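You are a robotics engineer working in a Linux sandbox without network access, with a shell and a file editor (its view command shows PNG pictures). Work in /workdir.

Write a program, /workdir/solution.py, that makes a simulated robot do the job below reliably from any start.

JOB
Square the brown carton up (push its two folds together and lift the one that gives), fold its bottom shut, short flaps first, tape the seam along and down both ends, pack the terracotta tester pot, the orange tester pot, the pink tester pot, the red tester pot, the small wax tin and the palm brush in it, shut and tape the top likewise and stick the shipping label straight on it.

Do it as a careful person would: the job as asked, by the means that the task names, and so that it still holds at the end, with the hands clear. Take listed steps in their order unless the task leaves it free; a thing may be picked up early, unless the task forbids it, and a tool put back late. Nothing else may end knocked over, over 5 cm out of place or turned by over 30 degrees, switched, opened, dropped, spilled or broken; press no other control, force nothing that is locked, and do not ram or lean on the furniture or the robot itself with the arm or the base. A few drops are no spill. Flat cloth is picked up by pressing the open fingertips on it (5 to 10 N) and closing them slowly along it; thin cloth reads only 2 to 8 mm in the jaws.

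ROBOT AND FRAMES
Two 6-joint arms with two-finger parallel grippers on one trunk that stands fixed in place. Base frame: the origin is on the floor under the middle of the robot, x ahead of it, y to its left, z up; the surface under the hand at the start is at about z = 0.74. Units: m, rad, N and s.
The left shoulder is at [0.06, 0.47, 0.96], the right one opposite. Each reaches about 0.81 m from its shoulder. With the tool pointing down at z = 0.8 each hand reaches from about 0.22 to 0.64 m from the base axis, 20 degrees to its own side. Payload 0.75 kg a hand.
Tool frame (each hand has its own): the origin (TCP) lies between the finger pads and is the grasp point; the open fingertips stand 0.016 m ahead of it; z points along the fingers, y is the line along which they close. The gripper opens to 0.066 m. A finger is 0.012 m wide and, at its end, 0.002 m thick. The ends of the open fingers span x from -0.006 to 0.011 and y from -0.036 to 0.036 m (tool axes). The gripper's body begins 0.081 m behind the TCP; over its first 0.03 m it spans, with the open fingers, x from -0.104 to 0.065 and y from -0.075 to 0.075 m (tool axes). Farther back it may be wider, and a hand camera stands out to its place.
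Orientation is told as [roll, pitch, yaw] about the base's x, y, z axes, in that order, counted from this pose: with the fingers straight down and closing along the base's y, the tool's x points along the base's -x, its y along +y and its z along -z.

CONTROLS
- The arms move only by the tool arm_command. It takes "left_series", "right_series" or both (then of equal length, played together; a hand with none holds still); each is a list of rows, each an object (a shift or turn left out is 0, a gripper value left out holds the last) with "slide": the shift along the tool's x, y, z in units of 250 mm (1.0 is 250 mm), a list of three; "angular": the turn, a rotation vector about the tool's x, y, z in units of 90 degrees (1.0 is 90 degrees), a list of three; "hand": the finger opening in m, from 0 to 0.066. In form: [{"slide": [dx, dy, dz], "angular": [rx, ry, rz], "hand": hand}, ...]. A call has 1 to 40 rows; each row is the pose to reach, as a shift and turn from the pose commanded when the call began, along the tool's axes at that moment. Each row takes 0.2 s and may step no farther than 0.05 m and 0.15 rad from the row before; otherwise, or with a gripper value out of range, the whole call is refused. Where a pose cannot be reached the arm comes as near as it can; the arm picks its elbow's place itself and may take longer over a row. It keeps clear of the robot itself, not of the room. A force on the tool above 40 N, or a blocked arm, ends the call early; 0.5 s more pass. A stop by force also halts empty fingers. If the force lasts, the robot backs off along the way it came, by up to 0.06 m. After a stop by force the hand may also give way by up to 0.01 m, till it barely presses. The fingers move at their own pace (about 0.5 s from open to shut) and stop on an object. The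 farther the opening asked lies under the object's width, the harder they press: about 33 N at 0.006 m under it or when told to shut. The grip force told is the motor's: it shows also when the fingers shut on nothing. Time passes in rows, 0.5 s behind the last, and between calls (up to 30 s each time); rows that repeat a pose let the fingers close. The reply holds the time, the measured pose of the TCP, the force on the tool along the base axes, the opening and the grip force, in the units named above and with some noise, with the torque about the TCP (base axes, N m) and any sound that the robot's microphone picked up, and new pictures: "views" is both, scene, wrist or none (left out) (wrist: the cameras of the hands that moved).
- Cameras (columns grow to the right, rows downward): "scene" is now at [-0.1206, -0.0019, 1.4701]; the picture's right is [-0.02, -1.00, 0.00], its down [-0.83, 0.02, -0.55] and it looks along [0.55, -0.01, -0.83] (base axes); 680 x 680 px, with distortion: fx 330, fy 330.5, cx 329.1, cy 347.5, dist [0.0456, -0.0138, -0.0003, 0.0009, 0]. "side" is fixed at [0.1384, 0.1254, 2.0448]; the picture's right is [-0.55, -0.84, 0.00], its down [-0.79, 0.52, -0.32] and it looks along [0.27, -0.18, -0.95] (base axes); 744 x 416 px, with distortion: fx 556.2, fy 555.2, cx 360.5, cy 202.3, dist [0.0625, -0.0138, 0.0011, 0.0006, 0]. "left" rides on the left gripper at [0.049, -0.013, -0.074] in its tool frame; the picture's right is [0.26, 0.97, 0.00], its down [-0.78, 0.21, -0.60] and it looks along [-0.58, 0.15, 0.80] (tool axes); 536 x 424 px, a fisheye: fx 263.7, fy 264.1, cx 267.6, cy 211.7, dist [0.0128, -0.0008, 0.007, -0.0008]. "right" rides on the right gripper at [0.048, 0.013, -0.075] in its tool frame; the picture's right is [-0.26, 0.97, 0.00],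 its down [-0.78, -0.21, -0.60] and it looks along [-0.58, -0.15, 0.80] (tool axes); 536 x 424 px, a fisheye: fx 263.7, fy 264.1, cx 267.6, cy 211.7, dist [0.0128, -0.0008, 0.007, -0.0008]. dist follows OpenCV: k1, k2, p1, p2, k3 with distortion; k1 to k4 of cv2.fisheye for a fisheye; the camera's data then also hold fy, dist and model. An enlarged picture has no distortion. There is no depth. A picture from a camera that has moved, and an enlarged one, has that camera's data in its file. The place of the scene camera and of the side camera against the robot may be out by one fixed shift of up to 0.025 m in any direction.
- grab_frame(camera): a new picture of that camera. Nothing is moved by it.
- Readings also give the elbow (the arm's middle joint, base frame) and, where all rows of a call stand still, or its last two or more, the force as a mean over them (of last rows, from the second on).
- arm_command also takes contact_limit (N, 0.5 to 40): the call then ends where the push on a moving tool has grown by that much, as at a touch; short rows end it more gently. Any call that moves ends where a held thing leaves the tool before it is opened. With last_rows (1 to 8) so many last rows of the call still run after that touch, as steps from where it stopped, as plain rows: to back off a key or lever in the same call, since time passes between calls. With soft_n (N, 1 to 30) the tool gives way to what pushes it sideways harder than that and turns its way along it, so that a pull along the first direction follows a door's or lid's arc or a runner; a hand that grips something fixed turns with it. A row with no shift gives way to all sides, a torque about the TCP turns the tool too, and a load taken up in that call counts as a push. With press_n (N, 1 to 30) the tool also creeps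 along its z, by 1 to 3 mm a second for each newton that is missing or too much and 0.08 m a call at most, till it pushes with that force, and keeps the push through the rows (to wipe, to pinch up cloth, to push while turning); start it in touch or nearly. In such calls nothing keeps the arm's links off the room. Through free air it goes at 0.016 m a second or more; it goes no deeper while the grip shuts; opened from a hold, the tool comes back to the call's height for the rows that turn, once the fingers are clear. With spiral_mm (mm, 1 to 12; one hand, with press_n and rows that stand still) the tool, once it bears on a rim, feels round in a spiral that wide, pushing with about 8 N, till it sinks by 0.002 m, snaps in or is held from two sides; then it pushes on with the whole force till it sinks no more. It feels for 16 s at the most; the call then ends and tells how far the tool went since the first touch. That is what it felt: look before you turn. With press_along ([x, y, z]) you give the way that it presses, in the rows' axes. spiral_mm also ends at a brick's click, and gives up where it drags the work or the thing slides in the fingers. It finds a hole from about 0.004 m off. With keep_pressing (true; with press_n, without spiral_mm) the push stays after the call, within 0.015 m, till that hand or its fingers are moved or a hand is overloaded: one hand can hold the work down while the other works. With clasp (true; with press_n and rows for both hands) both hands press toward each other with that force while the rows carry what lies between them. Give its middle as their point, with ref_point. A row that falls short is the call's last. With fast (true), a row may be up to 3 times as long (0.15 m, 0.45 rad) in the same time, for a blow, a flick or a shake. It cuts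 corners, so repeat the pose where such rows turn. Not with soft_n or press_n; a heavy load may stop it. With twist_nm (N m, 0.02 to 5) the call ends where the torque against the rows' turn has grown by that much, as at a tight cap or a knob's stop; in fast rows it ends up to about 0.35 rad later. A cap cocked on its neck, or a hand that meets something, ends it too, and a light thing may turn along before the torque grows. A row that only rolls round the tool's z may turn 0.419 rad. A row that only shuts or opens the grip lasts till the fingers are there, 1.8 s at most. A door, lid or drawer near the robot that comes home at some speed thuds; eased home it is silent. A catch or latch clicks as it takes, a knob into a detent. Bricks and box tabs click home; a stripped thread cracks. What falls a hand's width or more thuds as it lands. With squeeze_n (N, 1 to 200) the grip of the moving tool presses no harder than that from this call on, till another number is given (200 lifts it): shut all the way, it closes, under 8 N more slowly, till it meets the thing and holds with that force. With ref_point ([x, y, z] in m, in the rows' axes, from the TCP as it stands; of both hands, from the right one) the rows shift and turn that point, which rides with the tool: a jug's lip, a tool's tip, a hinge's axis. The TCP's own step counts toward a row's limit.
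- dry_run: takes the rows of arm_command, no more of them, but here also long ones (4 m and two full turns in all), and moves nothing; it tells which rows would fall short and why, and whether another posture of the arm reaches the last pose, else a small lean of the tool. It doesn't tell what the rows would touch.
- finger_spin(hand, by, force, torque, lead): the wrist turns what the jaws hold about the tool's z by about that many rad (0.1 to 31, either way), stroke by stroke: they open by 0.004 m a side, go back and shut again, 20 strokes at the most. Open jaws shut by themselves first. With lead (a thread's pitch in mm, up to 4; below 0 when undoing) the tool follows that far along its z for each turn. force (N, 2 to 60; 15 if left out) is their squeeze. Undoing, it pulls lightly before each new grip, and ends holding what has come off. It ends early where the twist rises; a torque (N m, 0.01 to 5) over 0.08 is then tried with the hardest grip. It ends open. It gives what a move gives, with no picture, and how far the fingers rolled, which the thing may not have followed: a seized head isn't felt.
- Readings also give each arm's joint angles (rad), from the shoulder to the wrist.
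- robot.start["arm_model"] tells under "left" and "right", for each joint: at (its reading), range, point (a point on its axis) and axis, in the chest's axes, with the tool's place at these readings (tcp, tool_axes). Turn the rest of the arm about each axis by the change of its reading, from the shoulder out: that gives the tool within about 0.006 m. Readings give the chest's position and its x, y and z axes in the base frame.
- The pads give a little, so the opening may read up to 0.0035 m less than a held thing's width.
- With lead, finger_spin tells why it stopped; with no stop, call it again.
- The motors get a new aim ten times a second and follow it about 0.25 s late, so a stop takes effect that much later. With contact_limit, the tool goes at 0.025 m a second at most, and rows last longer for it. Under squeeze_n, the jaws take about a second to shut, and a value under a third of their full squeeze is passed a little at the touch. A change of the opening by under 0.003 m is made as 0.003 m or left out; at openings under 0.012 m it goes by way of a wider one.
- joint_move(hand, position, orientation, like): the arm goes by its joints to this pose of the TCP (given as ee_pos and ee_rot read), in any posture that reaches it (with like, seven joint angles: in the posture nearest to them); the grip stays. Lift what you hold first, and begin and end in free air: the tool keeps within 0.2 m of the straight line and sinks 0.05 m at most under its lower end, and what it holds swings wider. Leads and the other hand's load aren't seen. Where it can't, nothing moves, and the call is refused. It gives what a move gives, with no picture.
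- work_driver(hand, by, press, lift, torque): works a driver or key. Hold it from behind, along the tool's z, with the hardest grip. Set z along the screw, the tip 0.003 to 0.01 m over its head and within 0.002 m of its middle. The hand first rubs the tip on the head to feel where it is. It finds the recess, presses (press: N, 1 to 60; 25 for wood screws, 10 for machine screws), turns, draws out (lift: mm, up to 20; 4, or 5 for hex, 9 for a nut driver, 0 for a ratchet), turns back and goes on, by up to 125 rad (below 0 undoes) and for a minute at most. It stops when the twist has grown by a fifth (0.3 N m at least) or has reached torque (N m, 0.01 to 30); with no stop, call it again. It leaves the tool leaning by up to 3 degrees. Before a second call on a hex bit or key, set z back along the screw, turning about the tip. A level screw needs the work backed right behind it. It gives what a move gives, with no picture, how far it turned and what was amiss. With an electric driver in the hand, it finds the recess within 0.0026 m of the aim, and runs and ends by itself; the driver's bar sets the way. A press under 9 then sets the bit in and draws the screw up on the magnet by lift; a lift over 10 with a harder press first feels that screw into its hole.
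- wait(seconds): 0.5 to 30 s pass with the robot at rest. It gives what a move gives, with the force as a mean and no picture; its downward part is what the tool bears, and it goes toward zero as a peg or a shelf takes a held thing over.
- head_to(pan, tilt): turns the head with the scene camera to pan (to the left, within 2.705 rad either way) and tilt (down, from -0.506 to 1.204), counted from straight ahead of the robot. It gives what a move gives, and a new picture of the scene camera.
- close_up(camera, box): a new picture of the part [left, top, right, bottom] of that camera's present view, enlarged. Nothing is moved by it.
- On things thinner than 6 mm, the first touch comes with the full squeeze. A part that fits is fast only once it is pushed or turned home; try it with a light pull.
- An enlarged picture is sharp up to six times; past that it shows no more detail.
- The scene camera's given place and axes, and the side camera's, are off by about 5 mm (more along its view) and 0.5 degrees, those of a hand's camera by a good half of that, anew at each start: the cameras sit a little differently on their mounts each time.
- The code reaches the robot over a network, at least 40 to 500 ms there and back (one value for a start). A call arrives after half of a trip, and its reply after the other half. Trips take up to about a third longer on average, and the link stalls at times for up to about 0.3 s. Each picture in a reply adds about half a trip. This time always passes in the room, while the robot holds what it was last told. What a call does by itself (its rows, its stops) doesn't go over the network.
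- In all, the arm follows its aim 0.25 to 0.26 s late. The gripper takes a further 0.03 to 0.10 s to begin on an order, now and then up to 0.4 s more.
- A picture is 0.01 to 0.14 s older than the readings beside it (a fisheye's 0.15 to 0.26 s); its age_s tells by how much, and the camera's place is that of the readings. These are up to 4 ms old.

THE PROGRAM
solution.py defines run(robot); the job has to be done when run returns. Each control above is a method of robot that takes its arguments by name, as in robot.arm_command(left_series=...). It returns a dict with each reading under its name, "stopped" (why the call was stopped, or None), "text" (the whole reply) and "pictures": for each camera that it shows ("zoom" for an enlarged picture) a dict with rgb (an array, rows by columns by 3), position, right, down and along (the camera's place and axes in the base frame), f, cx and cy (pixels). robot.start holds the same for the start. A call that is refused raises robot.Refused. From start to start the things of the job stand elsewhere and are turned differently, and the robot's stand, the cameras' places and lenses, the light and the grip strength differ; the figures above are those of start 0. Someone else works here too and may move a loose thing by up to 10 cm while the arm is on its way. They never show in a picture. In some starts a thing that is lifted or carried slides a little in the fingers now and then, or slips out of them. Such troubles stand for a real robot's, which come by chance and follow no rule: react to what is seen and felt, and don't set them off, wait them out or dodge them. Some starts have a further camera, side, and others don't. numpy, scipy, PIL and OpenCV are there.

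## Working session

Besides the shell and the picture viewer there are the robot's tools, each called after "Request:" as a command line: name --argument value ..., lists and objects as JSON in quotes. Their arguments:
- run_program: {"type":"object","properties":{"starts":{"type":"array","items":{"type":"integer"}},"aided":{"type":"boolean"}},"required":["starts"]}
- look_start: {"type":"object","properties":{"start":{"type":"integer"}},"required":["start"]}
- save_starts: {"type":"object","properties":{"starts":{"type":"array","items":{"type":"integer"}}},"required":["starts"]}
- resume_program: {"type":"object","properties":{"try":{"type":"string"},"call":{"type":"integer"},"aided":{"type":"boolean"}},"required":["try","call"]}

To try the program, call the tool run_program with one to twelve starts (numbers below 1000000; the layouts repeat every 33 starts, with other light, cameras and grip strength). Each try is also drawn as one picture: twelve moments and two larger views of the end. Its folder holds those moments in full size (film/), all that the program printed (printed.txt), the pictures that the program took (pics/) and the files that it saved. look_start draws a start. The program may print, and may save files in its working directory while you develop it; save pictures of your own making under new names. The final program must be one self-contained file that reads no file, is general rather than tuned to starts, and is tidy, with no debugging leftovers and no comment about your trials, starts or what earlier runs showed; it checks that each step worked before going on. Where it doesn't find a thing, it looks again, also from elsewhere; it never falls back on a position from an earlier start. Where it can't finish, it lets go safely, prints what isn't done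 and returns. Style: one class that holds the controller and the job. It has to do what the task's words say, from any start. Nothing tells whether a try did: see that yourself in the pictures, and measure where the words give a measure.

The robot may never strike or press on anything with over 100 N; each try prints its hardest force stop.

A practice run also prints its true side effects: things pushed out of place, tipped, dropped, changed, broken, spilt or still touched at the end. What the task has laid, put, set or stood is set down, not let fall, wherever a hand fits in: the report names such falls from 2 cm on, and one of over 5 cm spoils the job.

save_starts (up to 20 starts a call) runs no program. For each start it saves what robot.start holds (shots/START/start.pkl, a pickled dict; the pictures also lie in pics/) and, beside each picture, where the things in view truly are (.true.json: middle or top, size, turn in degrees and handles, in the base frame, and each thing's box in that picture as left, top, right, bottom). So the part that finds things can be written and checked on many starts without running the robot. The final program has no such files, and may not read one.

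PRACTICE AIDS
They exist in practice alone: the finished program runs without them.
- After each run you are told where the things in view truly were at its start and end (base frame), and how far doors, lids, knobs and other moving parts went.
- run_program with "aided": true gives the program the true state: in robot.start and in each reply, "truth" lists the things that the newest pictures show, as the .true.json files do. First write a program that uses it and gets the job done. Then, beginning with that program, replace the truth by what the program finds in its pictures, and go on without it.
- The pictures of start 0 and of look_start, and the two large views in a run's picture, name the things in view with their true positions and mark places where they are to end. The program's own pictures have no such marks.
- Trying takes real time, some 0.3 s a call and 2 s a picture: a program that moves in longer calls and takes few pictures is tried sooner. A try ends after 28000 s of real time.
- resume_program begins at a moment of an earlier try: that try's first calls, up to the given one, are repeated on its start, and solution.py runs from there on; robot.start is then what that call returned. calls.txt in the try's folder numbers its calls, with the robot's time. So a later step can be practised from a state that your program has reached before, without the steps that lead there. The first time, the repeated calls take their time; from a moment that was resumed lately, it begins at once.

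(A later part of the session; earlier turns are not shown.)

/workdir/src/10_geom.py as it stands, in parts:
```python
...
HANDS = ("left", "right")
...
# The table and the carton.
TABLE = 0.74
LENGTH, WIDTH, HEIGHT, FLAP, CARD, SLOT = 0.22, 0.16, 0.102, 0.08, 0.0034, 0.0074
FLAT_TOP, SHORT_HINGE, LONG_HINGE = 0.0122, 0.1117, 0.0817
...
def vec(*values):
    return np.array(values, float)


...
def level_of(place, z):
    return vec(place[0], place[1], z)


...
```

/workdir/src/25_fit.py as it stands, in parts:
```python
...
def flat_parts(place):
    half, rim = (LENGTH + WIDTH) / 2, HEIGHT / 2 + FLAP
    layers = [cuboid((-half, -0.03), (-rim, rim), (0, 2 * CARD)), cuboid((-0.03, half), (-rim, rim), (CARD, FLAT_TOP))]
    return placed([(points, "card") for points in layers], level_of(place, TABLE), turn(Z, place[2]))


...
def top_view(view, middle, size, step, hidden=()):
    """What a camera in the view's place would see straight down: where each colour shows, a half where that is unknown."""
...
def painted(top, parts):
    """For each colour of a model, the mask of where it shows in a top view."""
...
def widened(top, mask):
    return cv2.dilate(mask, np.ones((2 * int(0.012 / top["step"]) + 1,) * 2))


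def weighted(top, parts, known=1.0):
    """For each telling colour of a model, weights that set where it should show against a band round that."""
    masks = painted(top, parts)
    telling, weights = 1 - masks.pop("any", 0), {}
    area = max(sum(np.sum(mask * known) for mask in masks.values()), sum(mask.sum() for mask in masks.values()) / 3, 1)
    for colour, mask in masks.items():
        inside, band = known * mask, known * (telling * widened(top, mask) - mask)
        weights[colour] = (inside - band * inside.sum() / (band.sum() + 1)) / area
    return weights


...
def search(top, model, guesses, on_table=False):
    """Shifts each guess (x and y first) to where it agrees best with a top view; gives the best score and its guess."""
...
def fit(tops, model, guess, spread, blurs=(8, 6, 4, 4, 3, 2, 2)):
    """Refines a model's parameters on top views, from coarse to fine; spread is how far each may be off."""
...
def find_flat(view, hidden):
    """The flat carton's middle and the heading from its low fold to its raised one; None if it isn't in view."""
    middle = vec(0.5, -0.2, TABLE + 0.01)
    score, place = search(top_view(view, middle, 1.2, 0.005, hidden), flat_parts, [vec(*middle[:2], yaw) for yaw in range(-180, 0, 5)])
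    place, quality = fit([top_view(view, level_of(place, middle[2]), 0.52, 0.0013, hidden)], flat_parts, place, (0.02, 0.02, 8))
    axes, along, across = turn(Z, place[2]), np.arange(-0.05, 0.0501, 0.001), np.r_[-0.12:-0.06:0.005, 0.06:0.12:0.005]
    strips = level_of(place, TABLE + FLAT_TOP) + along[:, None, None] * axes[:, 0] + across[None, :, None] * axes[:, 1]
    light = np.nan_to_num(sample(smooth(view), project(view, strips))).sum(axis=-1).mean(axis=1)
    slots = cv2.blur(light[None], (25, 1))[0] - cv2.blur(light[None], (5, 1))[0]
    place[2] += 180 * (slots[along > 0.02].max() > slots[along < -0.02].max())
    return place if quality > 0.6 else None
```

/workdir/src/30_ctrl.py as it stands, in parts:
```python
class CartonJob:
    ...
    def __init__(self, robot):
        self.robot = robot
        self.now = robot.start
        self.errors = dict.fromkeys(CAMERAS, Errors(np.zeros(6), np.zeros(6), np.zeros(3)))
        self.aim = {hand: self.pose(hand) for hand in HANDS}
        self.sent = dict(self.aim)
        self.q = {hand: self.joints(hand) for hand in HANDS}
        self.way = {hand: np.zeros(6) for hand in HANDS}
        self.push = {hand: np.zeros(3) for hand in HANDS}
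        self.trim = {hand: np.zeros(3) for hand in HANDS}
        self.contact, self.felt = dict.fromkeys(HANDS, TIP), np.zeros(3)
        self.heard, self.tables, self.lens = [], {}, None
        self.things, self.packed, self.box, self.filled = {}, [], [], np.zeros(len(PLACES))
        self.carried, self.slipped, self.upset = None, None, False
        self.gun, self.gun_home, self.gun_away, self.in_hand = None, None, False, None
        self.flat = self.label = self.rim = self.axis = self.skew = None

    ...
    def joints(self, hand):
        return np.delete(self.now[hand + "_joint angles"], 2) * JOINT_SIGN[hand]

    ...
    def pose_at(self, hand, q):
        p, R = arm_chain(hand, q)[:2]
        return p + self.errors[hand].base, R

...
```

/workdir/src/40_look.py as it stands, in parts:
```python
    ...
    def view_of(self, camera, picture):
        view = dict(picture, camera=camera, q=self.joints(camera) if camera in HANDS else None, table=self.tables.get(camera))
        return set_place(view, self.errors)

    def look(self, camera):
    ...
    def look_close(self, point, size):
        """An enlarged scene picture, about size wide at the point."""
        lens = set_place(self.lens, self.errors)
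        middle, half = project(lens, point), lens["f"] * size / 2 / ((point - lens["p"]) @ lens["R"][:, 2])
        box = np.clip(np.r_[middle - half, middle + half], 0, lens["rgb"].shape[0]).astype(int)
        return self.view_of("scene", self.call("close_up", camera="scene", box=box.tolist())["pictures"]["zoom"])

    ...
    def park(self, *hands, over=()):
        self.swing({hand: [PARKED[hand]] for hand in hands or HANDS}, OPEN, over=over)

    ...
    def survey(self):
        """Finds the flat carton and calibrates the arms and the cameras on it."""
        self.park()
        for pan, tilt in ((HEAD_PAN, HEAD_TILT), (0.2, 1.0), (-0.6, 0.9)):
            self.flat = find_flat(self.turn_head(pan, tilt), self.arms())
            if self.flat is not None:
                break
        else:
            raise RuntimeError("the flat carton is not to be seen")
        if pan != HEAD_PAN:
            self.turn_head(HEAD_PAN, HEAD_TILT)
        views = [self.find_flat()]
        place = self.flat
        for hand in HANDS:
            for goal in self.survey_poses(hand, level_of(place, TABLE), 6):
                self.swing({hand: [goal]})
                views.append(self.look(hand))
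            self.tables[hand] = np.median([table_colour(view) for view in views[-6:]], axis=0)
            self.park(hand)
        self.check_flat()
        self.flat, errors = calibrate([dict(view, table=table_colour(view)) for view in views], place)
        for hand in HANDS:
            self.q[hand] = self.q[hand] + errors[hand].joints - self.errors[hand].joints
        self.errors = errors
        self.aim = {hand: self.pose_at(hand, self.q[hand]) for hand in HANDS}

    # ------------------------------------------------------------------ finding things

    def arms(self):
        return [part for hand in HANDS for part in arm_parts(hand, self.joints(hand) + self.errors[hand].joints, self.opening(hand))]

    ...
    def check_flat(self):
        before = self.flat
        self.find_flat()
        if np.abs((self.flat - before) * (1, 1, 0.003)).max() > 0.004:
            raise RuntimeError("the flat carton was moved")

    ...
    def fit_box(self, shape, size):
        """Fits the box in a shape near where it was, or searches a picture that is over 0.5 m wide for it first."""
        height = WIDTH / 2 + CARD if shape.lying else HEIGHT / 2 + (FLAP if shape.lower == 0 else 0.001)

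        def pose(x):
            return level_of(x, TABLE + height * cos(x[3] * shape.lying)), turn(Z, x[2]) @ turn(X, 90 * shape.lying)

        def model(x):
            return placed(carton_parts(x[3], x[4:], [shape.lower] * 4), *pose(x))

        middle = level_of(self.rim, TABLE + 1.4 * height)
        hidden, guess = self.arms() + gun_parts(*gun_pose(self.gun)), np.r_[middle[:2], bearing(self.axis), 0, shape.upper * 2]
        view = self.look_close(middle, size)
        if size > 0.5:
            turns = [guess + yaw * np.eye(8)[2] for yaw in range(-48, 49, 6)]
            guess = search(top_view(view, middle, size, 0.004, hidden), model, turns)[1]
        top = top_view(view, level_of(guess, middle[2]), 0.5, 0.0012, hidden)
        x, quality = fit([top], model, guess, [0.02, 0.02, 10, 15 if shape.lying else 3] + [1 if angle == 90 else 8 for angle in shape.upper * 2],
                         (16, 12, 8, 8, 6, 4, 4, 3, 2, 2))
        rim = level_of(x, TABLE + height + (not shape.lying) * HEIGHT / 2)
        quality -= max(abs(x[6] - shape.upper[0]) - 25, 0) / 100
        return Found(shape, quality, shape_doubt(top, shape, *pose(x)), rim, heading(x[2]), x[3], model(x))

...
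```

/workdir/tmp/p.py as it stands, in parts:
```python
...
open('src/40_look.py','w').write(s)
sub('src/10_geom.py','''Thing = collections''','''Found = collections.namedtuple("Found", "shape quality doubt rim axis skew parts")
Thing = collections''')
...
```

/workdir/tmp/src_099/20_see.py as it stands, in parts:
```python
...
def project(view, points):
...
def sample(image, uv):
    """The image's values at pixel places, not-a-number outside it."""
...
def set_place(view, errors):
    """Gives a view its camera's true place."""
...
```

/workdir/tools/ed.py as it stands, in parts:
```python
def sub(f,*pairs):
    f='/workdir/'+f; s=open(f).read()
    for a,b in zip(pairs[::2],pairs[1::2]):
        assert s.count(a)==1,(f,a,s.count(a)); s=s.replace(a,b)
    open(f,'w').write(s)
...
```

View /workdir/tmp/m.png

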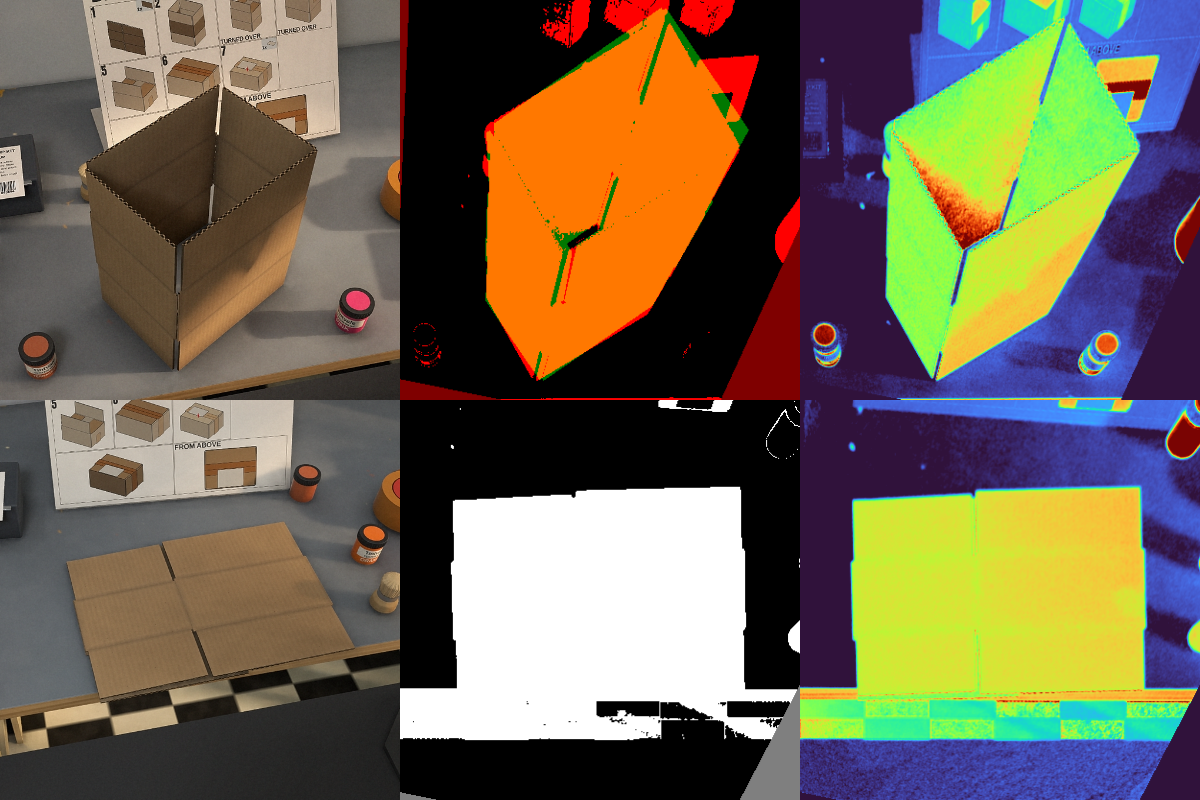

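```bash
cd /workdir && grep -n -E "^ *#(24[4-9]|25[0-9])" runs/148_start36/log.txt | cut -c1-200 | head -20; grep -n "find_flat\|fit_box" src/*.py exp/dev.py | cut -c1-150; cat exp/dev.py | head -120
```

```text
47:  #246 box [ 0.397 -0.19   0.922] -56.0 q 76/29 79/28 41/31 skew 1.1 (0, 0) 0 False err 3 0 0 3.3 n2
51:#251 t=519 real=536 > let_go left
52:#255 t=527 real=539 > let_go right
src/25_fit.py:187:def find_flat(view, hidden):
src/40_look.py:48:            self.flat = find_flat(self.turn_head(pan, tilt), self.arms())
src/40_look.py:55:        views = [self.find_flat()]
src/40_look.py:79:    def find_flat(self):
src/40_look.py:82:            place = find_flat(view, self.arms())
src/40_look.py:90:        self.find_flat()
src/40_look.py:190:    def fit_box(self, shape, size):
src/40_look.py:215:        found = self.fit_box(shapes[0], 0.5)
src/40_look.py:217:            found = max([found] + [self.fit_box(shape, 0.8) for shape in shapes],
src/50_square.py:36:        self.find_flat()
src/50_square.py:54:            self.find_flat()
exp/dev.py:62:    def find_flat(s):
exp/dev.py:63:        v=super().find_flat(); t=trueflat(s); log(f'  #{s.n} flat',s.flat,err(s.flat,t)); return v
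exp/dev.py:79:    def fit_box(s,*a):
exp/dev.py:80:        r=super().fit_box(*a); s.qs+=' %d/%d'%(100*r[1],100*r[2]); return r
exp/dev.py:111:    find_gun=find_label=find_flat=find_things

import json, pickle, time
DRY=False
np.set_printoptions(precision=3,suppress=True,linewidth=170)
def log(*a):
    with open('log.txt','a') as f: f.write(' '.join(str(x) for x in a)+'\n')
def err(a,t): return '' if t is None else 'err %d %d %.1f'%(*mm((a-t)[:2]),wrap(a[2]-t[2],180))
def mm(v): return np.round(np.asarray(v,float)*1000).astype(int)
NAMES={'terracotta tester pot':'terracotta pot','orange tester pot':'orange pot','pink tester pot':'pink pot','red tester pot':'red pot','small wax tin':'wax tin','palm brush':'palm brush'}
_fit=fit; LF=(np.zeros(4),0)
def fit(*a,**k):
    global LF
    LF=_fit(*a,**k); return LF
class Dev(CartonJob):
    SKIP=('measure_gun','turn_corner','swing','roll_on','play','tip_of','robot','now','T','watch','follow','approach','roll')
    watch=None; quiet=True; rolling=False
    def follow(s,*a,**k):
        r=super().follow(*a,**k)
        if s.watch: s.zoom(*s.watch)
        if s.rolling and 'right' in a[0]: roller(s)
        return r
    def __init__(s,robot):
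        s.n=0; s.T={}; s.t0=time.time()
        super().__init__(robot)
        if RESUME:
            d=pickle.loads(RESUME); s.__dict__.update(d); s.box=d.get('box',[]); s.errors={c:Errors(*t) for c,t in d['errors'].items()} if 'errors' in d else {c:Errors(d['mounts'][c],d['offsets'].get(c),np.zeros(3)) for c in CAMERAS}; s.gun_home=d.get('gun_home',s.gun); s.gun_away=d.get('gun_away',s.in_hand is not None); s.quiet=True; s.rolling=False; s.t0=time.time(); s.things={n:(p[:2] if len(p)==3 and p[2]==TABLE else p) for n,p in s.things.items()}
    def dump(s):
        d={k:v for k,v in s.__dict__.items() if k not in s.SKIP}
        d['errors']={c:tuple(e) for c,e in s.errors.items()}
        def strip(v):
            if isinstance(v,dict): return {k:(strip(x) if k!='rgb' else np.zeros(x.shape[:2]+(0,),np.uint8)) for k,x in v.items() if k!='smooth'}
            return v
        with open('state.pk','ab') as f: pickle.dump((s.n,pickle.dumps(strip(d))),f)
    def call(s,name,**a):
        s.dump(); h=len(s.heard)
        r=super().call(name,**a); s.n+=1
        if DRY: s.heard.append('rip')
        if r.get('truth') is not None and r.get('pictures'):
            s.T={t['name'].replace('brown carton ',''):t for t in r['truth']}
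            with open('truth.pk','ab') as f: pickle.dump((s.n,s.T),f)
        if name=='arm_command':
            extra=[l[:160] for l in r['text'].split('\n') if not l.startswith(('time_s','left_','right_','chest','head pan','left joints','right joints','stops so','heard'))]
            if any(extra): log(f'   #{s.n}',extra)
        if s.heard[h:] and not s.rolling and (not s.quiet or set(s.heard[h:])-{'rip'}): log(f'   #{s.n} heard',s.heard[h:])
        return r
    def state(s,h):
        p,R=s.pose(h); L=s.now
        log(f"#{s.n} t={L['time_s']:.0f} {h[0]} tip={p+R@TIP} d={mm(s.held_back(h))} dR={np.round(np.degrees(rotvec(R@s.aim[h][1].T))).astype(int)} F={np.round(L[h+'_force']).astype(int)} o={L[h+'_opening']*1000:.1f} g={L[h+'_grasp_force']:.0f}")
    def play(s,rows,**o):
        super().play(rows,**o)
        if not s.quiet:
            for h in rows: s.state(h)
    def set_joints(s,h):
        j=s.joints(h); t=s.now['time_s']; q=s.q[h]; super().set_joints(h); far=np.abs(j+s.errors[h].joints-q).max()
        if far>.2 or s.now['stopped']: log(f"#{s.n} joints {h[0]} by {far:.2f} in {s.now['time_s']-t:.1f}s",mm(s.held_back(h)),s.now['stopped'] or '')
    def zoom(s,P,size):
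        v=s.look_close(np.array(P,float),size); s.rolling or s.truth(); return v
    def truth(s):
        T=s.T
        if T: log(f'  @{s.n}',' | '.join(f"{n} {t.get('centre',t.get('top'))} y{t.get('yaw')} t{t.get('tilt')}" for n,t in T.items() if n in('brown carton','red tape gun')),'|',
            ' '.join(f"{n[0].upper()}{n.split()[1][0]}={t['now']:.0f}" for n,t in sorted(T.items()) if 'now' in t and n.split()[0] in('left','right','front','back')))
    def find_flat(s):
        v=super().find_flat(); t=trueflat(s); log(f'  #{s.n} flat',s.flat,err(s.flat,t)); return v
    def find_gun(s):
        super().find_gun(); t=truegun(s); log(f'  #{s.n} gun',s.gun,err(s.gun,t))
    def find_label(s):
        super().find_label(); t=s.T.get('shipping label'); log(f'  #{s.n} label',s.label,err(s.label,t and vec(*t['centre'][:2],t['yaw']+90)))
    def look_close(s,*a):
        v=super().look_close(*a); s.TT={**getattr(s,'TT',{}),**{NAMES[k]:t for k,t in s.T.items() if k in NAMES}}; return v
    def find_things(s,*a):
        s.seeks=''
        try: super().find_things(*a)
        finally: log('  seeks',s.seeks)
        log(f'  #{s.n} things',' '.join(f"{n[:3]}{mm(p[:2]).tolist()}"+(f"L{p[2]:.0f}" if len(p)>2 else '')+(f"e{mm(p[:2]-s.TT[n]['centre'][:2]).tolist()}" if n in s.TT else '') for n,p in s.things.items()).replace(', ',','))
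    def seek(s,tops,model,others,*a,**k):
        r=super().seek(tops,model,others,*a,**k); s.seeks=getattr(s,'seeks','')[-200:]+' %s%d'%('-' if r[0] is None else 'L' if len(r[0])>2 and a[0]<.2 else '',100*LF[1]); return r
    def lower(s,*a):
        r=super().lower(*a); log(f'  #{s.n} lowered to',mm(r),'at',mm(a[2][:2])); return r
    def fit_box(s,*a):
        r=super().fit_box(*a); s.qs+=' %d/%d'%(100*r[1],100*r[2]); return r
    def find_box(s,*a):
        s.qs=''
        try: r=super().find_box(*a)
        except RuntimeError: log('  q',s.qs); s.truth(); raise
        log(f'  #{s.n} box',s.rim,round(bearing(s.axis),1),'q%s skew %.1f'%(s.qs,s.skew),*tuple(r),boxerr(s,r.lying)); s.truth(); return r
    def measure_gun(s):
        try: super().measure_gun()
        finally: log('  hold q %.2f'%LF[1],round(LF[0][0],1),mm(LF[0][1:])); roller(s)
    def taped(s,*a):
        r=super().taped(*a); r==1 or log('  taped',round(r,2),a[1] if np.ndim(a[1])==0 else 'top'); return r
    def check_label(s):
        try: super().check_label()
        finally: q=(LF[1],LF[0][2]-bearing(s.axis),level_of(LF[0]-s.rim,0)@turn(Z,bearing(s.axis))); t=s.T.get('shipping label'); log('  label q %.2f yaw %.1f'%q[:2],mm(q[2][:2]),t and (t['yaw'],t.get('tilt'),t['centre']),round(bearing(s.axis),1))
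    def confirm(s,h,name,model,guess,*a):
        try: p=super().confirm(h,name,model,guess,*a)
        except RuntimeError: log('  confirm q %.2f'%LF[1]); raise
        t=truegun(s) if name=='tape gun' else next((vec(*s.T[k]['centre']) for k in NAMES if NAMES[k]==name and k in s.T),None)
        log(f'  #{s.n} confirm',mm((p-guess)[:2]),'q %.2f'%LF[1],'' if t is None else 'err %s'%mm(p[:2]-t[:2])); return p
def traced(name):
    def f(s,*a,**k):
        log(f"#{s.n} t={s.now['time_s']:.0f} real={time.time()-s.t0:.0f} > {name}",*[x if isinstance(x,(str,int)) else np.round(x,3) for x in a if isinstance(x,(str,int,float)) or getattr(x,'ndim',0)==1])
        try: return getattr(CartonJob,name)(s,*a,**k)
        except RuntimeError as e: log(f'#{s.n} !! {name}:',e); raise
    return f
for _n in 'pick drag_flat turn_flat open_carton reopen_carton stand_up lay_down fold_short_flaps fold_long_flaps hold_seam take_gun start_strip finish_strip put_gun_back let_go stick_label'.split():
    if hasattr(CartonJob,_n): setattr(Dev,_n,traced(_n))
class Dry(Dev):
    def find_box(s,shape,*a):
        h=WIDTH/2+CARD if shape.lying else HEIGHT/2+(FLAP if shape.lower==0 else .001); s.rim=level_of(s.rim,TABLE+h+(not shape.lying)*HEIGHT/2); s.skew=0; return shape
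    def find_things(s,*a): pass
    find_gun=find_label=find_flat=find_things
    def confirm(s,h,name,model,guess,*a): s.w=THINGS[name].grip[0] if name in THINGS else .02; return guess
    def opening(s,h): o=s.now[h+'_opening']; return o if o>0 else getattr(s,'w',.02)
    def taped(s,*a): return 1.
    def held_back(s,h): return np.zeros(3)
    def check_label(s): pass
    measure_gun=check_label
    def free_spots(s,name,zones): return [np.r_[x,y,t] for x in np.arange(.3,.6,.02) for y in np.arange(-.1,.1,.02) if clearance(vec(x,y,TABLE)[None],s.hurdles())>.05 for t in ([()] if len(s.things[name])==2 else range(0,180,20))]
def run(robot):
    b=(Dry if DRY else Dev)(robot)
```

```bash
cd /workdir && cat src/60_tape.py; grep -n -E "^ *#(2[6-9][0-9])" runs/148_start14/log.txt | cut -c1-220 | head -50
```

```text
    # ------------------------------------------------------------------ taping

    def left_on_seam(self, along, up, push=None, tilt=52):
        return reaching("left", self.on_box(along, 0, up), tilt, 0.05, push)

    def hold_seam(self):
        """The left hand takes the shut flaps over from the right one, and they walk along till it is near the middle."""
        left, right = self.left_on_seam, self.over_seam
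        self.follow({"left": [left(-0.15, 0.04, tilt=80), left(-0.13, 0.04, tilt=58), left(-0.085, 0.012)]}, speed=0.08)
        self.follow({"left": [left(-0.085, 0.003, -8 * Z)]}, speed=0.03)
        self.follow({"right": [right(-0.01, 0.015, 0), right(0.06, 0.015), right(0.06, 0.003, -8 * Z)]}, speed=0.08)
        self.follow({"left": [left(-0.085, 0.015, 0), left(-0.04, 0.015), left(-0.04, 0.003, -12 * Z)]}, speed=0.08)
        self.follow({"right": [right(0.06, 0.02, 0), right(0.16, 0.1)]})

    def take_gun(self):
        """Takes the gun by its handle, once the hand's camera has seen it there."""
        def holding(up, back=0.0):
            roller, G = gun_pose(self.gun)
            return tipped(roller + G @ (GUN_GRIP + up * Z - back * slant(X, 30)), G @ leaning(0, 30))

        self.find_gun()
        self.approach({"right": [holding(0.14), holding(0.05, 0.03)]}, 0.05, self.box_ground(0))
        self.make_up("right")
        self.gun = self.confirm("right", "tape gun", lambda x: gun_parts(*gun_pose(x)), self.gun, GUN_LEVEL, 0.4)
        self.follow({"right": [holding(0.02, 0.03), holding(0)]}, speed=0.06)
        self.make_up("right")
        self.grip("right", 0.0)
        if not 0.015 < self.opening("right") < 0.027:
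            raise RuntimeError("the fingers missed the tape gun")
        self.hold_gun(GUN_HELD)
        self.gun_away = True
        self.swing({"right": [holding(0.16)]}, speed=0.08)

    def hold_gun(self, hold):
        """Notes the hand's pose in the gun's axes, from its tilt and the fingertips' shift."""
        R = leaning(0, hold[0])
        self.in_hand = (GUN_GRIP + hold[1:] - R @ TIP, R)
        self.contact["right"] = -R.T @ self.in_hand[0]

    def measure_gun(self):
        """Sees how the gun has settled in the fingers."""
        def model(hold):
            G = R @ leaning(0, hold[0]).T
            return gun_parts(p + R @ TIP - G @ (GUN_GRIP + hold[1:]), G)

        p, R = self.pose("right")
        middle = p + R @ self.contact["right"] / 2
        top = top_view(self.look_close(middle, 0.45), middle, 0.45, 0.001, self.hiding())
        hold, quality = fit([top], model, GUN_HELD, (12, 0.01, 0.004, 0.002), (24, 16, 12, 8, 6, 4, 3, 2, 2))
        if quality < 0.5:
            raise RuntimeError("the tape gun isn't in the hand as it should be")
        self.hold_gun(hold)
        if np.abs((hold - GUN_HELD) / (15, 0.025, 0.015, 0.015)).max() > 1:
            raise RuntimeError("the tape gun slid in the fingers")

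    def gun_at(self, along, up, lean, push=None):
        """A waypoint that has the roller on the seam's line and the handle leaning toward the box's right end."""
        nose = slant(-self.axis, lean)
        G = np.stack([nose, np.cross(np.cross(self.axis, Z), nose), np.cross(self.axis, Z)], axis=1)
        return self.on_box(along, 0, up) + G @ self.in_hand[0], G @ self.in_hand[1], None, push

    def flip_wrist(self, to):
        """Takes the right wrist through its straight posture to a waypoint while the roller stays in its place."""
        start, roller = self.q["right"], self.contact["right"]
        end = next(q for q in self.postures("right", *to[:2]) if q[4] * start[4] < 0)
        places = [p + R @ roller for p, R in (self.aim["right"], to[:2])]
        steps, q = [], start
        for t in np.linspace(0, 1, 25)[1:]:
            wrist = (start + t * (end - start))[3:]

            def miss(arm):
                p, R = self.pose_at("right", np.r_[arm, wrist])
                return p + R @ roller - places[0] - t * (places[1] - places[0])

            q = np.r_[least_squares(miss, q[:3]).x, wrist]
            steps.append(q)
        self.lead_joints("right", steps, spin=0.3)

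    def roll(self, *path, speed=0.04):
        """Leads the roller through places (along, up) with a lean and a push (toward the left end, downward)."""
        return self.follow({"right": [self.gun_at(along, up, lean, -leftward * self.axis - down * Z)
                                      for along, up, lean, leftward, down in path]}, speed=speed)

    def roll_on(self, way, *path):
        """Like roll; at each place it steers back to the path, and makes up for where the surface turns out to be."""
        for place in path:
            self.roll(place)
            off = self.held_back("right")
            felt = np.clip(off @ way, -0.01, 0.008) * way
            self.trim["right"] = self.trim["right"] + felt - self.felt - np.clip(0.6 * (off - off @ way * way), -0.004, 0.004)
            self.felt = felt

    def start_strip(self):
        """Sticks the tape on the right end, and rolls it up and over the edge till it holds the flaps."""
        self.swing({"right": [self.gun_at(0.2, 0.03, 52), self.gun_at(0.13, -TAPE_DOWN, 52), self.gun_at(0.12, 0.03, 35)]})
        self.roll((0.17, 0.015, 52, 0, 0), speed=0.08)
        self.measure_gun()
        self.roll((ON_END + 0.025, 0, 52, 0, 0), (ON_END + 0.012, -TAPE_DOWN - 0.004, 52, 0, 0), speed=0.08)
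        self.make_up("right")
        self.heard.clear()
        self.roll_on(-self.axis, *((ON_END, up - TAPE_DOWN, 54 + 150 * up, 3, 0) for up in (0.004, 0.012, 0.022)))
        self.heard = [sound for sound in self.heard if sound != "snap"]
        self.roll((ON_END, -0.003, 60, 3, 0))
        self.ease("right")
        self.roll((ON_END + 0.003, 0.012, 52, 0, 0), (ON_END - 0.004, ON_TOP + 0.016, 35, 0, 0))
        self.flip_wrist(self.gun_at(ON_END - 0.008, ON_TOP + 0.016, -20))
        self.roll((LENGTH / 2 - 0.001, ON_TOP + 0.012, -20, 0, 0))
        self.make_up("right")
        self.roll_on(-Z, *((along, ON_TOP, -20, 0, 3.5) for along in (0.107, 0.098, 0.085, 0.068)))
        if "rip" not in self.heard or "snap" in self.heard:
            raise RuntimeError("the tape didn't take on the box")

    def on_left_end(self, out, down, *push):
        """A place for the roller, with the gun as square to the wall as the arm allows: that spares the grip."""
        def free(lean):
            p, R = self.gun_at(-ON_END - out, -down, lean)[:2]
            reach = joint_margin(arm_joints("right", p - self.errors["right"].base, R, self.q["right"]))
            return reach > 0.08 and clearance(hand_points(p, R, 0.022), [PLATFORM]) > -0.013

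        return -ON_END - out, -down, next(filter(free, range(-76, -62)), -62), *push

    def turn_corner(self):
        """Presses the tape on the left end just under its edge, and once more higher up where it doesn't take."""
        self.ease("right")
        self.roll((-ON_END - 0.008, ON_TOP + 0.006, -50, 0, 0), (-ON_END - 0.012, -0.006, -62, 0, 0))
        for first in (0.015, 0.008):
            self.roll(self.on_left_end(0.012, first - 0.003, 0, 0))
            self.make_up("right")
            self.heard.clear()
            self.roll_on(self.axis, *(self.on_left_end(0, down, -2.5, 0.5) for down in np.arange(first, 0.03, 0.007)))
            if "rip" in self.heard:
                return
            self.roll(self.on_left_end(0.012, 0.029, 0, 0))
            self.ease("right")

    def finish_strip(self):
        """Rolls the tape on along the seam and down the left end, where the gun's blade cuts it."""
        def holding(aside):
            return [tipped(self.on_box(-0.06, 0.066, up), leaning(bearing(self.axis) - aside, 60), 0.01, push)
                    for up, push in ((0.03, 0), (0.003, -15 * Z))]

        hold = max(map(holding, (41, 30, 20)), key=lambda path: min(self.posture_for("left", path)[0], 0.05))
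        self.follow({"left": [reaching("left", self.on_box(-0.045, 0, 0.02), 52, push=0),
                              reaching("left", self.on_box(-0.12, 0.04, 0.06), 45)]})
        self.approach({"left": hold}, speed=0.05)
        self.roll_on(-Z, *((along, ON_TOP, -20, 0, 3.5) for along in (0.02, -0.03, -0.075, -0.103)))
        self.turn_corner()
        self.roll_on(self.axis, *(self.on_left_end(0, down, -2.5, 0.5) for down in (0.037, TAPE_DOWN - 0.003)))
        self.roll((-ON_END, -TAPE_DOWN, -36, -2, 0))
        self.roll((-ON_END - 0.03, 0.01 - TAPE_DOWN, -36, 0, 0), (-ON_END - 0.03, 0.06, -30, 0, 0), (0.03, 0.08, -20, 0, 0), speed=0.1)
        self.follow({"left": hold[:1]})
        self.park("left")

    def raise_gun(self):
        """Takes the upright gun from wherever it is at the box to above its right end."""
        p, R = self.aim["right"]
        roller = p + R @ self.contact["right"]
        self.ease("right")
        self.move("right", p + max(self.rim[2] + 0.06 - roller[2], 0) * Z, push=0, speed=0.08)
        if R @ self.in_hand[1].T[:, 0] @ self.axis > 0:
            self.roll((0.06, 0.08, -20, 0, 0), speed=0.1)
            self.flip_wrist(self.gun_at(0.08, 0.08, 25))
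        self.roll((0.2, 0.06, 40, 0, 0), speed=0.15)

    def put_gun_back(self):
        roller, G = gun_pose(self.gun_home)
        p, R = roller + G @ self.in_hand[0], G @ self.in_hand[1]
        self.swing({"right": [(p + 0.16 * Z, R)]})
        self.swing({"right": [(p + 0.03 * Z, R), (p, R)]}, speed=0.1)
        self.contact["right"] = TIP
        self.make_up("right")
        self.move("right", p - 0.002 * Z, speed=0.03)
        self.grip("right", 0.05)
        self.gun, self.gun_away, self.in_hand = self.gun_home, False, None
        self.ease("right")
        self.move("right", p + 0.015 * Z - 0.03 * R[:, 2])
        self.swing({"right": [(p + 0.16 * Z, R)]})

    def tidy_gun(self):
        """Picks a gun that has slipped out of the hand up and lays it back in its place."""
        if self.gun_away:
            self.take_gun()
            self.put_gun_back()
            self.park("right")

    def taped(self, view, along, up):
        """The share of places on the seam's line where the colour is warmer than that of the card beside them."""
        points = [[self.on_box(a, across, u) for across in (-0.045, -0.008, 0.008, 0.045)] for a, u in np.broadcast(along, up)]
        tone = sample(smooth(view), project(view, points)) / view["table"]
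        warm = (tone[..., 0] - tone[..., 2]) / tone.sum(axis=-1)
        return np.mean(warm[:, 1:3].min(axis=1) > warm[:, ::3].min(axis=1) + 0.06)

    def strip_whole(self):
        """Looks whether the tape lies on the seam and on both ends."""
        end, down = LENGTH / 2 + CARD, np.linspace(-0.008, -0.03, 8)
        self.swing({"right": [looking(self.on_box(end, 0, -0.02), bearing(self.axis) + 180, 42, 0.19)]}, OPEN)
        right = self.taped(self.look("right"), end, down)
        self.park()
        view = self.look_close(self.rim, 0.36)
        return min(right, self.taped(view, np.linspace(-0.1, 0.1, 30), 0.003), self.taped(view, -end, down)) > 0.8
52:  #263 [162  37   6] true [163  35   7] ax [-7 -4] lean 52 rot [ 1 -2  0] F [10  7 -6] box 1 o21.6
53:#278 t=578 real=648 > finish_strip
54:#288 !! finish_strip: the right hand can't reach [0.24  0.085 1.011]
55:#288 t=604 real=684 > let_go left
56:#292 t=614 real=696 > let_go right
57:#292 !! let_go: the right hand can't reach [0.24  0.085 1.026]
58:#292 t=614 real=696 > let_go left
59:#296 t=617 real=699 > let_go right
60:#296 !! let_go: the right hand can't reach [0.24  0.085 1.026]
```

```bash
cd /workdir && cat tools/ed.py && cat > tmp/e.py <<'E'
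from tools.ed import *
sub('src/25_fit.py','''def weighted(top, parts, known=1.0):''','''def backdrop_of(view, flat, hidden):
    """A top view with a mask of where other things than the flat carton have its colour."""
    top = top_view(view, TABLE_MIDDLE, 1.2, 0.002, hidden)
    card = cv2.dilate(np.floor(top["seen"]["card"]), np.ones((3, 3)))
    return dict(top, mask=card * (1 - widened(top, painted(top, flat_parts(flat))["card"])), view=None)


def card_view(view, *more):
    """A top view in which the card's colour tells nothing where the backdrop has it too."""
    top, backdrop = top_view(view, *more), view["backdrop"]
    if backdrop:
        top["known"] &= ~(sample(backdrop["mask"], project(backdrop, top["grid"])) > 0)
        top["seen"]["card"][~top["known"]] = 0.5
    return top


def weighted(top, parts, known=1.0):''',
'''    middle = vec(0.5, -0.2, TABLE + 0.01)
    score, place = search(top_view(view, middle, 1.2, 0.005, hidden), flat_parts, [vec(*middle[:2], yaw) for yaw in range(-180, 0, 5)])
    place, quality = fit([top_view(view, level_of(place, middle[2]), 0.52, 0.0013, hidden)], flat_parts, place, (0.02, 0.02, 8))
''','''    turns = [vec(*TABLE_MIDDLE[:2], yaw) for yaw in range(-180, 0, 5)]
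    place = search(card_view(view, TABLE_MIDDLE, 1.2, 0.005, hidden), flat_parts, turns)[1]
    place, quality = fit([card_view(view, level_of(place, TABLE + 0.01), 0.52, 0.0013, hidden)], flat_parts, place, (0.02, 0.02, 8))
''')
sub('src/10_geom.py','TABLE = 0.74\n','TABLE, TABLE_MIDDLE = 0.74, np.array([0.5, -0.2, 0.75])\n')
sub('src/30_ctrl.py','self.heard, self.tables, self.lens = [], {}, None','self.heard, self.tables, self.lens, self.backdrop = [], {}, None, None')
sub('src/40_look.py','''        view = dict(picture, camera=camera, q=self.joints(camera) if camera in HANDS else None, table=self.tables.get(camera))
''','''        view = dict(picture, camera=camera, q=self.joints(camera) if camera in HANDS else None,
                    table=self.tables.get(camera), backdrop=self.backdrop)
''','''        self.park()
        for pan, tilt''','''        self.park()
        self.backdrop = None
        for pan, tilt''','''        self.check_flat()
        self.flat, errors''','''        wide = self.look_close(TABLE_MIDDLE, 1.1)
        self.check_flat()
        self.flat, errors''','''        self.aim = {hand: self.pose_at(hand, self.q[hand]) for hand in HANDS}
''','''        self.aim = {hand: self.pose_at(hand, self.q[hand]) for hand in HANDS}
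        self.backdrop = backdrop_of(set_place(wide, errors), self.flat, self.arms())
''','search(top_view(view, middle, size, 0.004, hidden), model, turns)','search(card_view(view, middle, size, 0.004, hidden), model, turns)',
'top = top_view(view, level_of(guess, middle[2]), 0.5, 0.0012, hidden)','top = card_view(view, level_of(guess, middle[2]), 0.5, 0.0012, hidden)',
'''            found = max([found] + [self.fit_box(shape, 0.8) for shape in shapes],
                        key=lambda entry: entry.quality - 2 * entry.doubt * (len(shapes) > 1))
''','''            found = max([found] + [self.fit_box(shape, 0.8) for shape in shapes],
                        key=lambda entry: entry.quality - 2 * entry.doubt * (len(shapes) > 1) - (entry.quality < 0.7))
''')
E
./py tmp/e.py; sed -n 40,60p runs/148_start36/log.txt | cut -c1-180; ls runs/148_start36/pics | head -30 | tr '\n' ' '
```

```text
def sub(f,*pairs):
    f='/workdir/'+f; s=open(f).read()
    for a,b in zip(pairs[::2],pairs[1::2]):
        assert s.count(a)==1,(f,a,s.count(a)); s=s.replace(a,b)
    open(f,'w').write(s)
def cut(f,a,b,new):
    """replace from the start of a up to the start of b"""
    f='/workdir/'+f; s=open(f).read(); assert s.count(a)==1,(a,s.count(a)); i=s.index(a); j=s.index(b,i+1) if b else len(s)
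    open(f,'w').write(s[:i]+new+s[j:])
#208 t=403 real=408 > open_carton 0.01
  #213 flat [  0.455  -0.2   -70.422] err -2 1 1.0
  #229 box [ 0.463 -0.227  0.823] -70.9 q 89/0 skew -3.7 (0, 0) 0 True err -2 -4 0 0.5 n3
  @229 brown carton [0.468, -0.23, 0.742] y-71.0 t0 | red tape gun [0.455, -0.582, 0.769] y-12.0 t0 | Bb=0 Bw=88 Fb=0 Rb=-0 Rw=92
  #230 box [ 0.463 -0.227  0.823] -70.9 q 89/0 skew -3.6 (0, 0) 0 True err -2 -4 0 0.5 n3
  @230 brown carton [0.468, -0.23, 0.742] y-71.0 t0 | red tape gun [0.455, -0.582, 0.769] y-12.0 t0 | Bb=0 Bw=88 Fb=0 Rb=-0 Rw=92
#230 t=482 real=493 > stand_up
  #246 box [ 0.397 -0.19   0.922] -56.0 q 76/29 79/28 41/31 skew 1.1 (0, 0) 0 False err 3 0 0 3.3 n2
  @246 brown carton [0.324, -0.228, 0.871] y-59.0 t90 | red tape gun [0.455, -0.582, 0.769] y-12.0 t0 | Fb=0 Ft=1 Rb=-0 Rt=-0 Rw=88
  q  75/29 78/28 63/27 28/0 26/32
  @251 brown carton [0.324, -0.228, 0.871] y-59.0 t90 | red tape gun [0.455, -0.582, 0.769] y-12.0 t0 | Fb=0 Ft=1 Rb=-0 Rt=-0 Rw=88
#251 t=519 real=536 > let_go left
#255 t=527 real=539 > let_go right
  q  75/29 79/29 61/26 28/0 27/28
  @264 brown carton [0.324, -0.228, 0.871] y-59.0 t90 | red tape gun [0.455, -0.582, 0.769] y-12.0 t0 | Fb=0 Ft=1 Rb=-0 Rt=-0 Rw=88
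#264 t=530 real=548 > let_go left
#268 t=537 real=552 > let_go right
  q  75/29 78/28 61/27 28/0 25/29
  @277 brown carton [0.324, -0.228, 0.871] y-59.0 t90 | red tape gun [0.455, -0.582, 0.769] y-12.0 t0 | Fb=0 Ft=1 Rb=-0 Rt=-0 Rw=88
#277 t=541 real=561 > let_go left
#281 t=547 real=564 > let_go right
000_left.json 000_left.png 000_right.json 000_right.png 000_scene.json 000_scene.png 000_side.json 000_side.png 008_scene.json 008_scene.png 009_zoom.json 009_zoom.png 013_left.json 013_left.png 016_left.json 016_left.png 021_left.json 021_left.png 025_left.json 025_left.png 029_left.json 029_left.png 033_left.json 033_left.png 040_right.json 040_right.png 045_right.json 045_right.png 049_right.json 049_right.png 
```

```bash
cd /workdir && sed -n '/^def boxerr/,/^def [a-z]*(/p;/^def trueflat/,/^def [a-z]*(/p' exp/dev.py | head -50; cat b.sh final.sh
```

```text
def trueflat(b):
    if 'brown carton' in b.T: t=b.T['brown carton']; c=vec(*t['centre'][:2],.74)
    elif 'inside' in b.T: t=b.T['inside']; c=vec(*t['top'][:2],.74)+0.045*heading(t['yaw']+90)
    else: return
    yaw=t['yaw']
    ax=[v['axis'] for k,v in b.T.items() if k.endswith('wall')]
    if ax: yaw=yaw+wrap(bearing(ax[0])+90-yaw,180)
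    return vec(*(c+.08*heading(yaw))[:2],yaw)
def truegun(b):
def boxerr(b,lying):
    T=b.T; F={k:t for k,t in T.items() if k.endswith(' flap')}
    Lg=[t for k,t in F.items() if k.startswith(('front','back'))]
    if not Lg: return ''
    e=unit(vec(*Lg[0]['axis'][:2],0)); e=e if e@b.axis>0 else -e; m=np.cross(Z,e); est=[]
    for k,t in F.items():
        p=vec(*t['pivot']); d=p-b.rim; long=k.startswith(('front','back'))
        if lying: est.append(p-m*np.sign(d@m)*(.051 if long else .047)-(0 if long else e*SHORT_HINGE*np.sign(d@e)))
        elif abs(d[2])<.03: est.append(p-m*LONG_HINGE*np.sign(d@m) if long else p-e*SHORT_HINGE*np.sign(d@e)+.004*Z)
    return est and 'err %d %d %d %.1f n%d'%(*mm(np.array([e,m,Z])@(b.rim-np.mean(est,axis=0))),bearing(b.axis)-bearing(e),len(est))
def roller(b):
#!/bin/bash
# b.sh expfile [run[_startN] call]
cd /workdir
python3 - "$@" <<'P'
import sys,pickle,glob
a=sys.argv[1:]; R=None
if len(a)>1:
    r=a[1].split('_'); d=glob.glob(f'runs/{int(r[0]):03d}_'+('start'+r[1] if len(r)>1 else '*'))[0]; n=int(a[2])
    with open(d+'/state.pk','rb') as f:
        while True:
            try: k,s=pickle.load(f)
            except EOFError: break
            if k==n: R=s
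    assert R; print(d,n)
src=''.join(open(f).read() for f in sorted(glob.glob('src/[0-8]*.py')))
open('solution.py','w').write(src+f'\nRESUME={R!r}\n'+open('exp/dev.py').read()+open('exp/'+a[0]+'.py').read())
P
[ -n "$2" ] && python3 tools/dry.py
#!/bin/bash
cd /workdir
cat src/[0-8]*.py > solution.py
printf '\n\ndef run(robot):\n    CartonJob(robot).work()\n' >> solution.py
python3 -c "import solution" && wc -l solution.py
```

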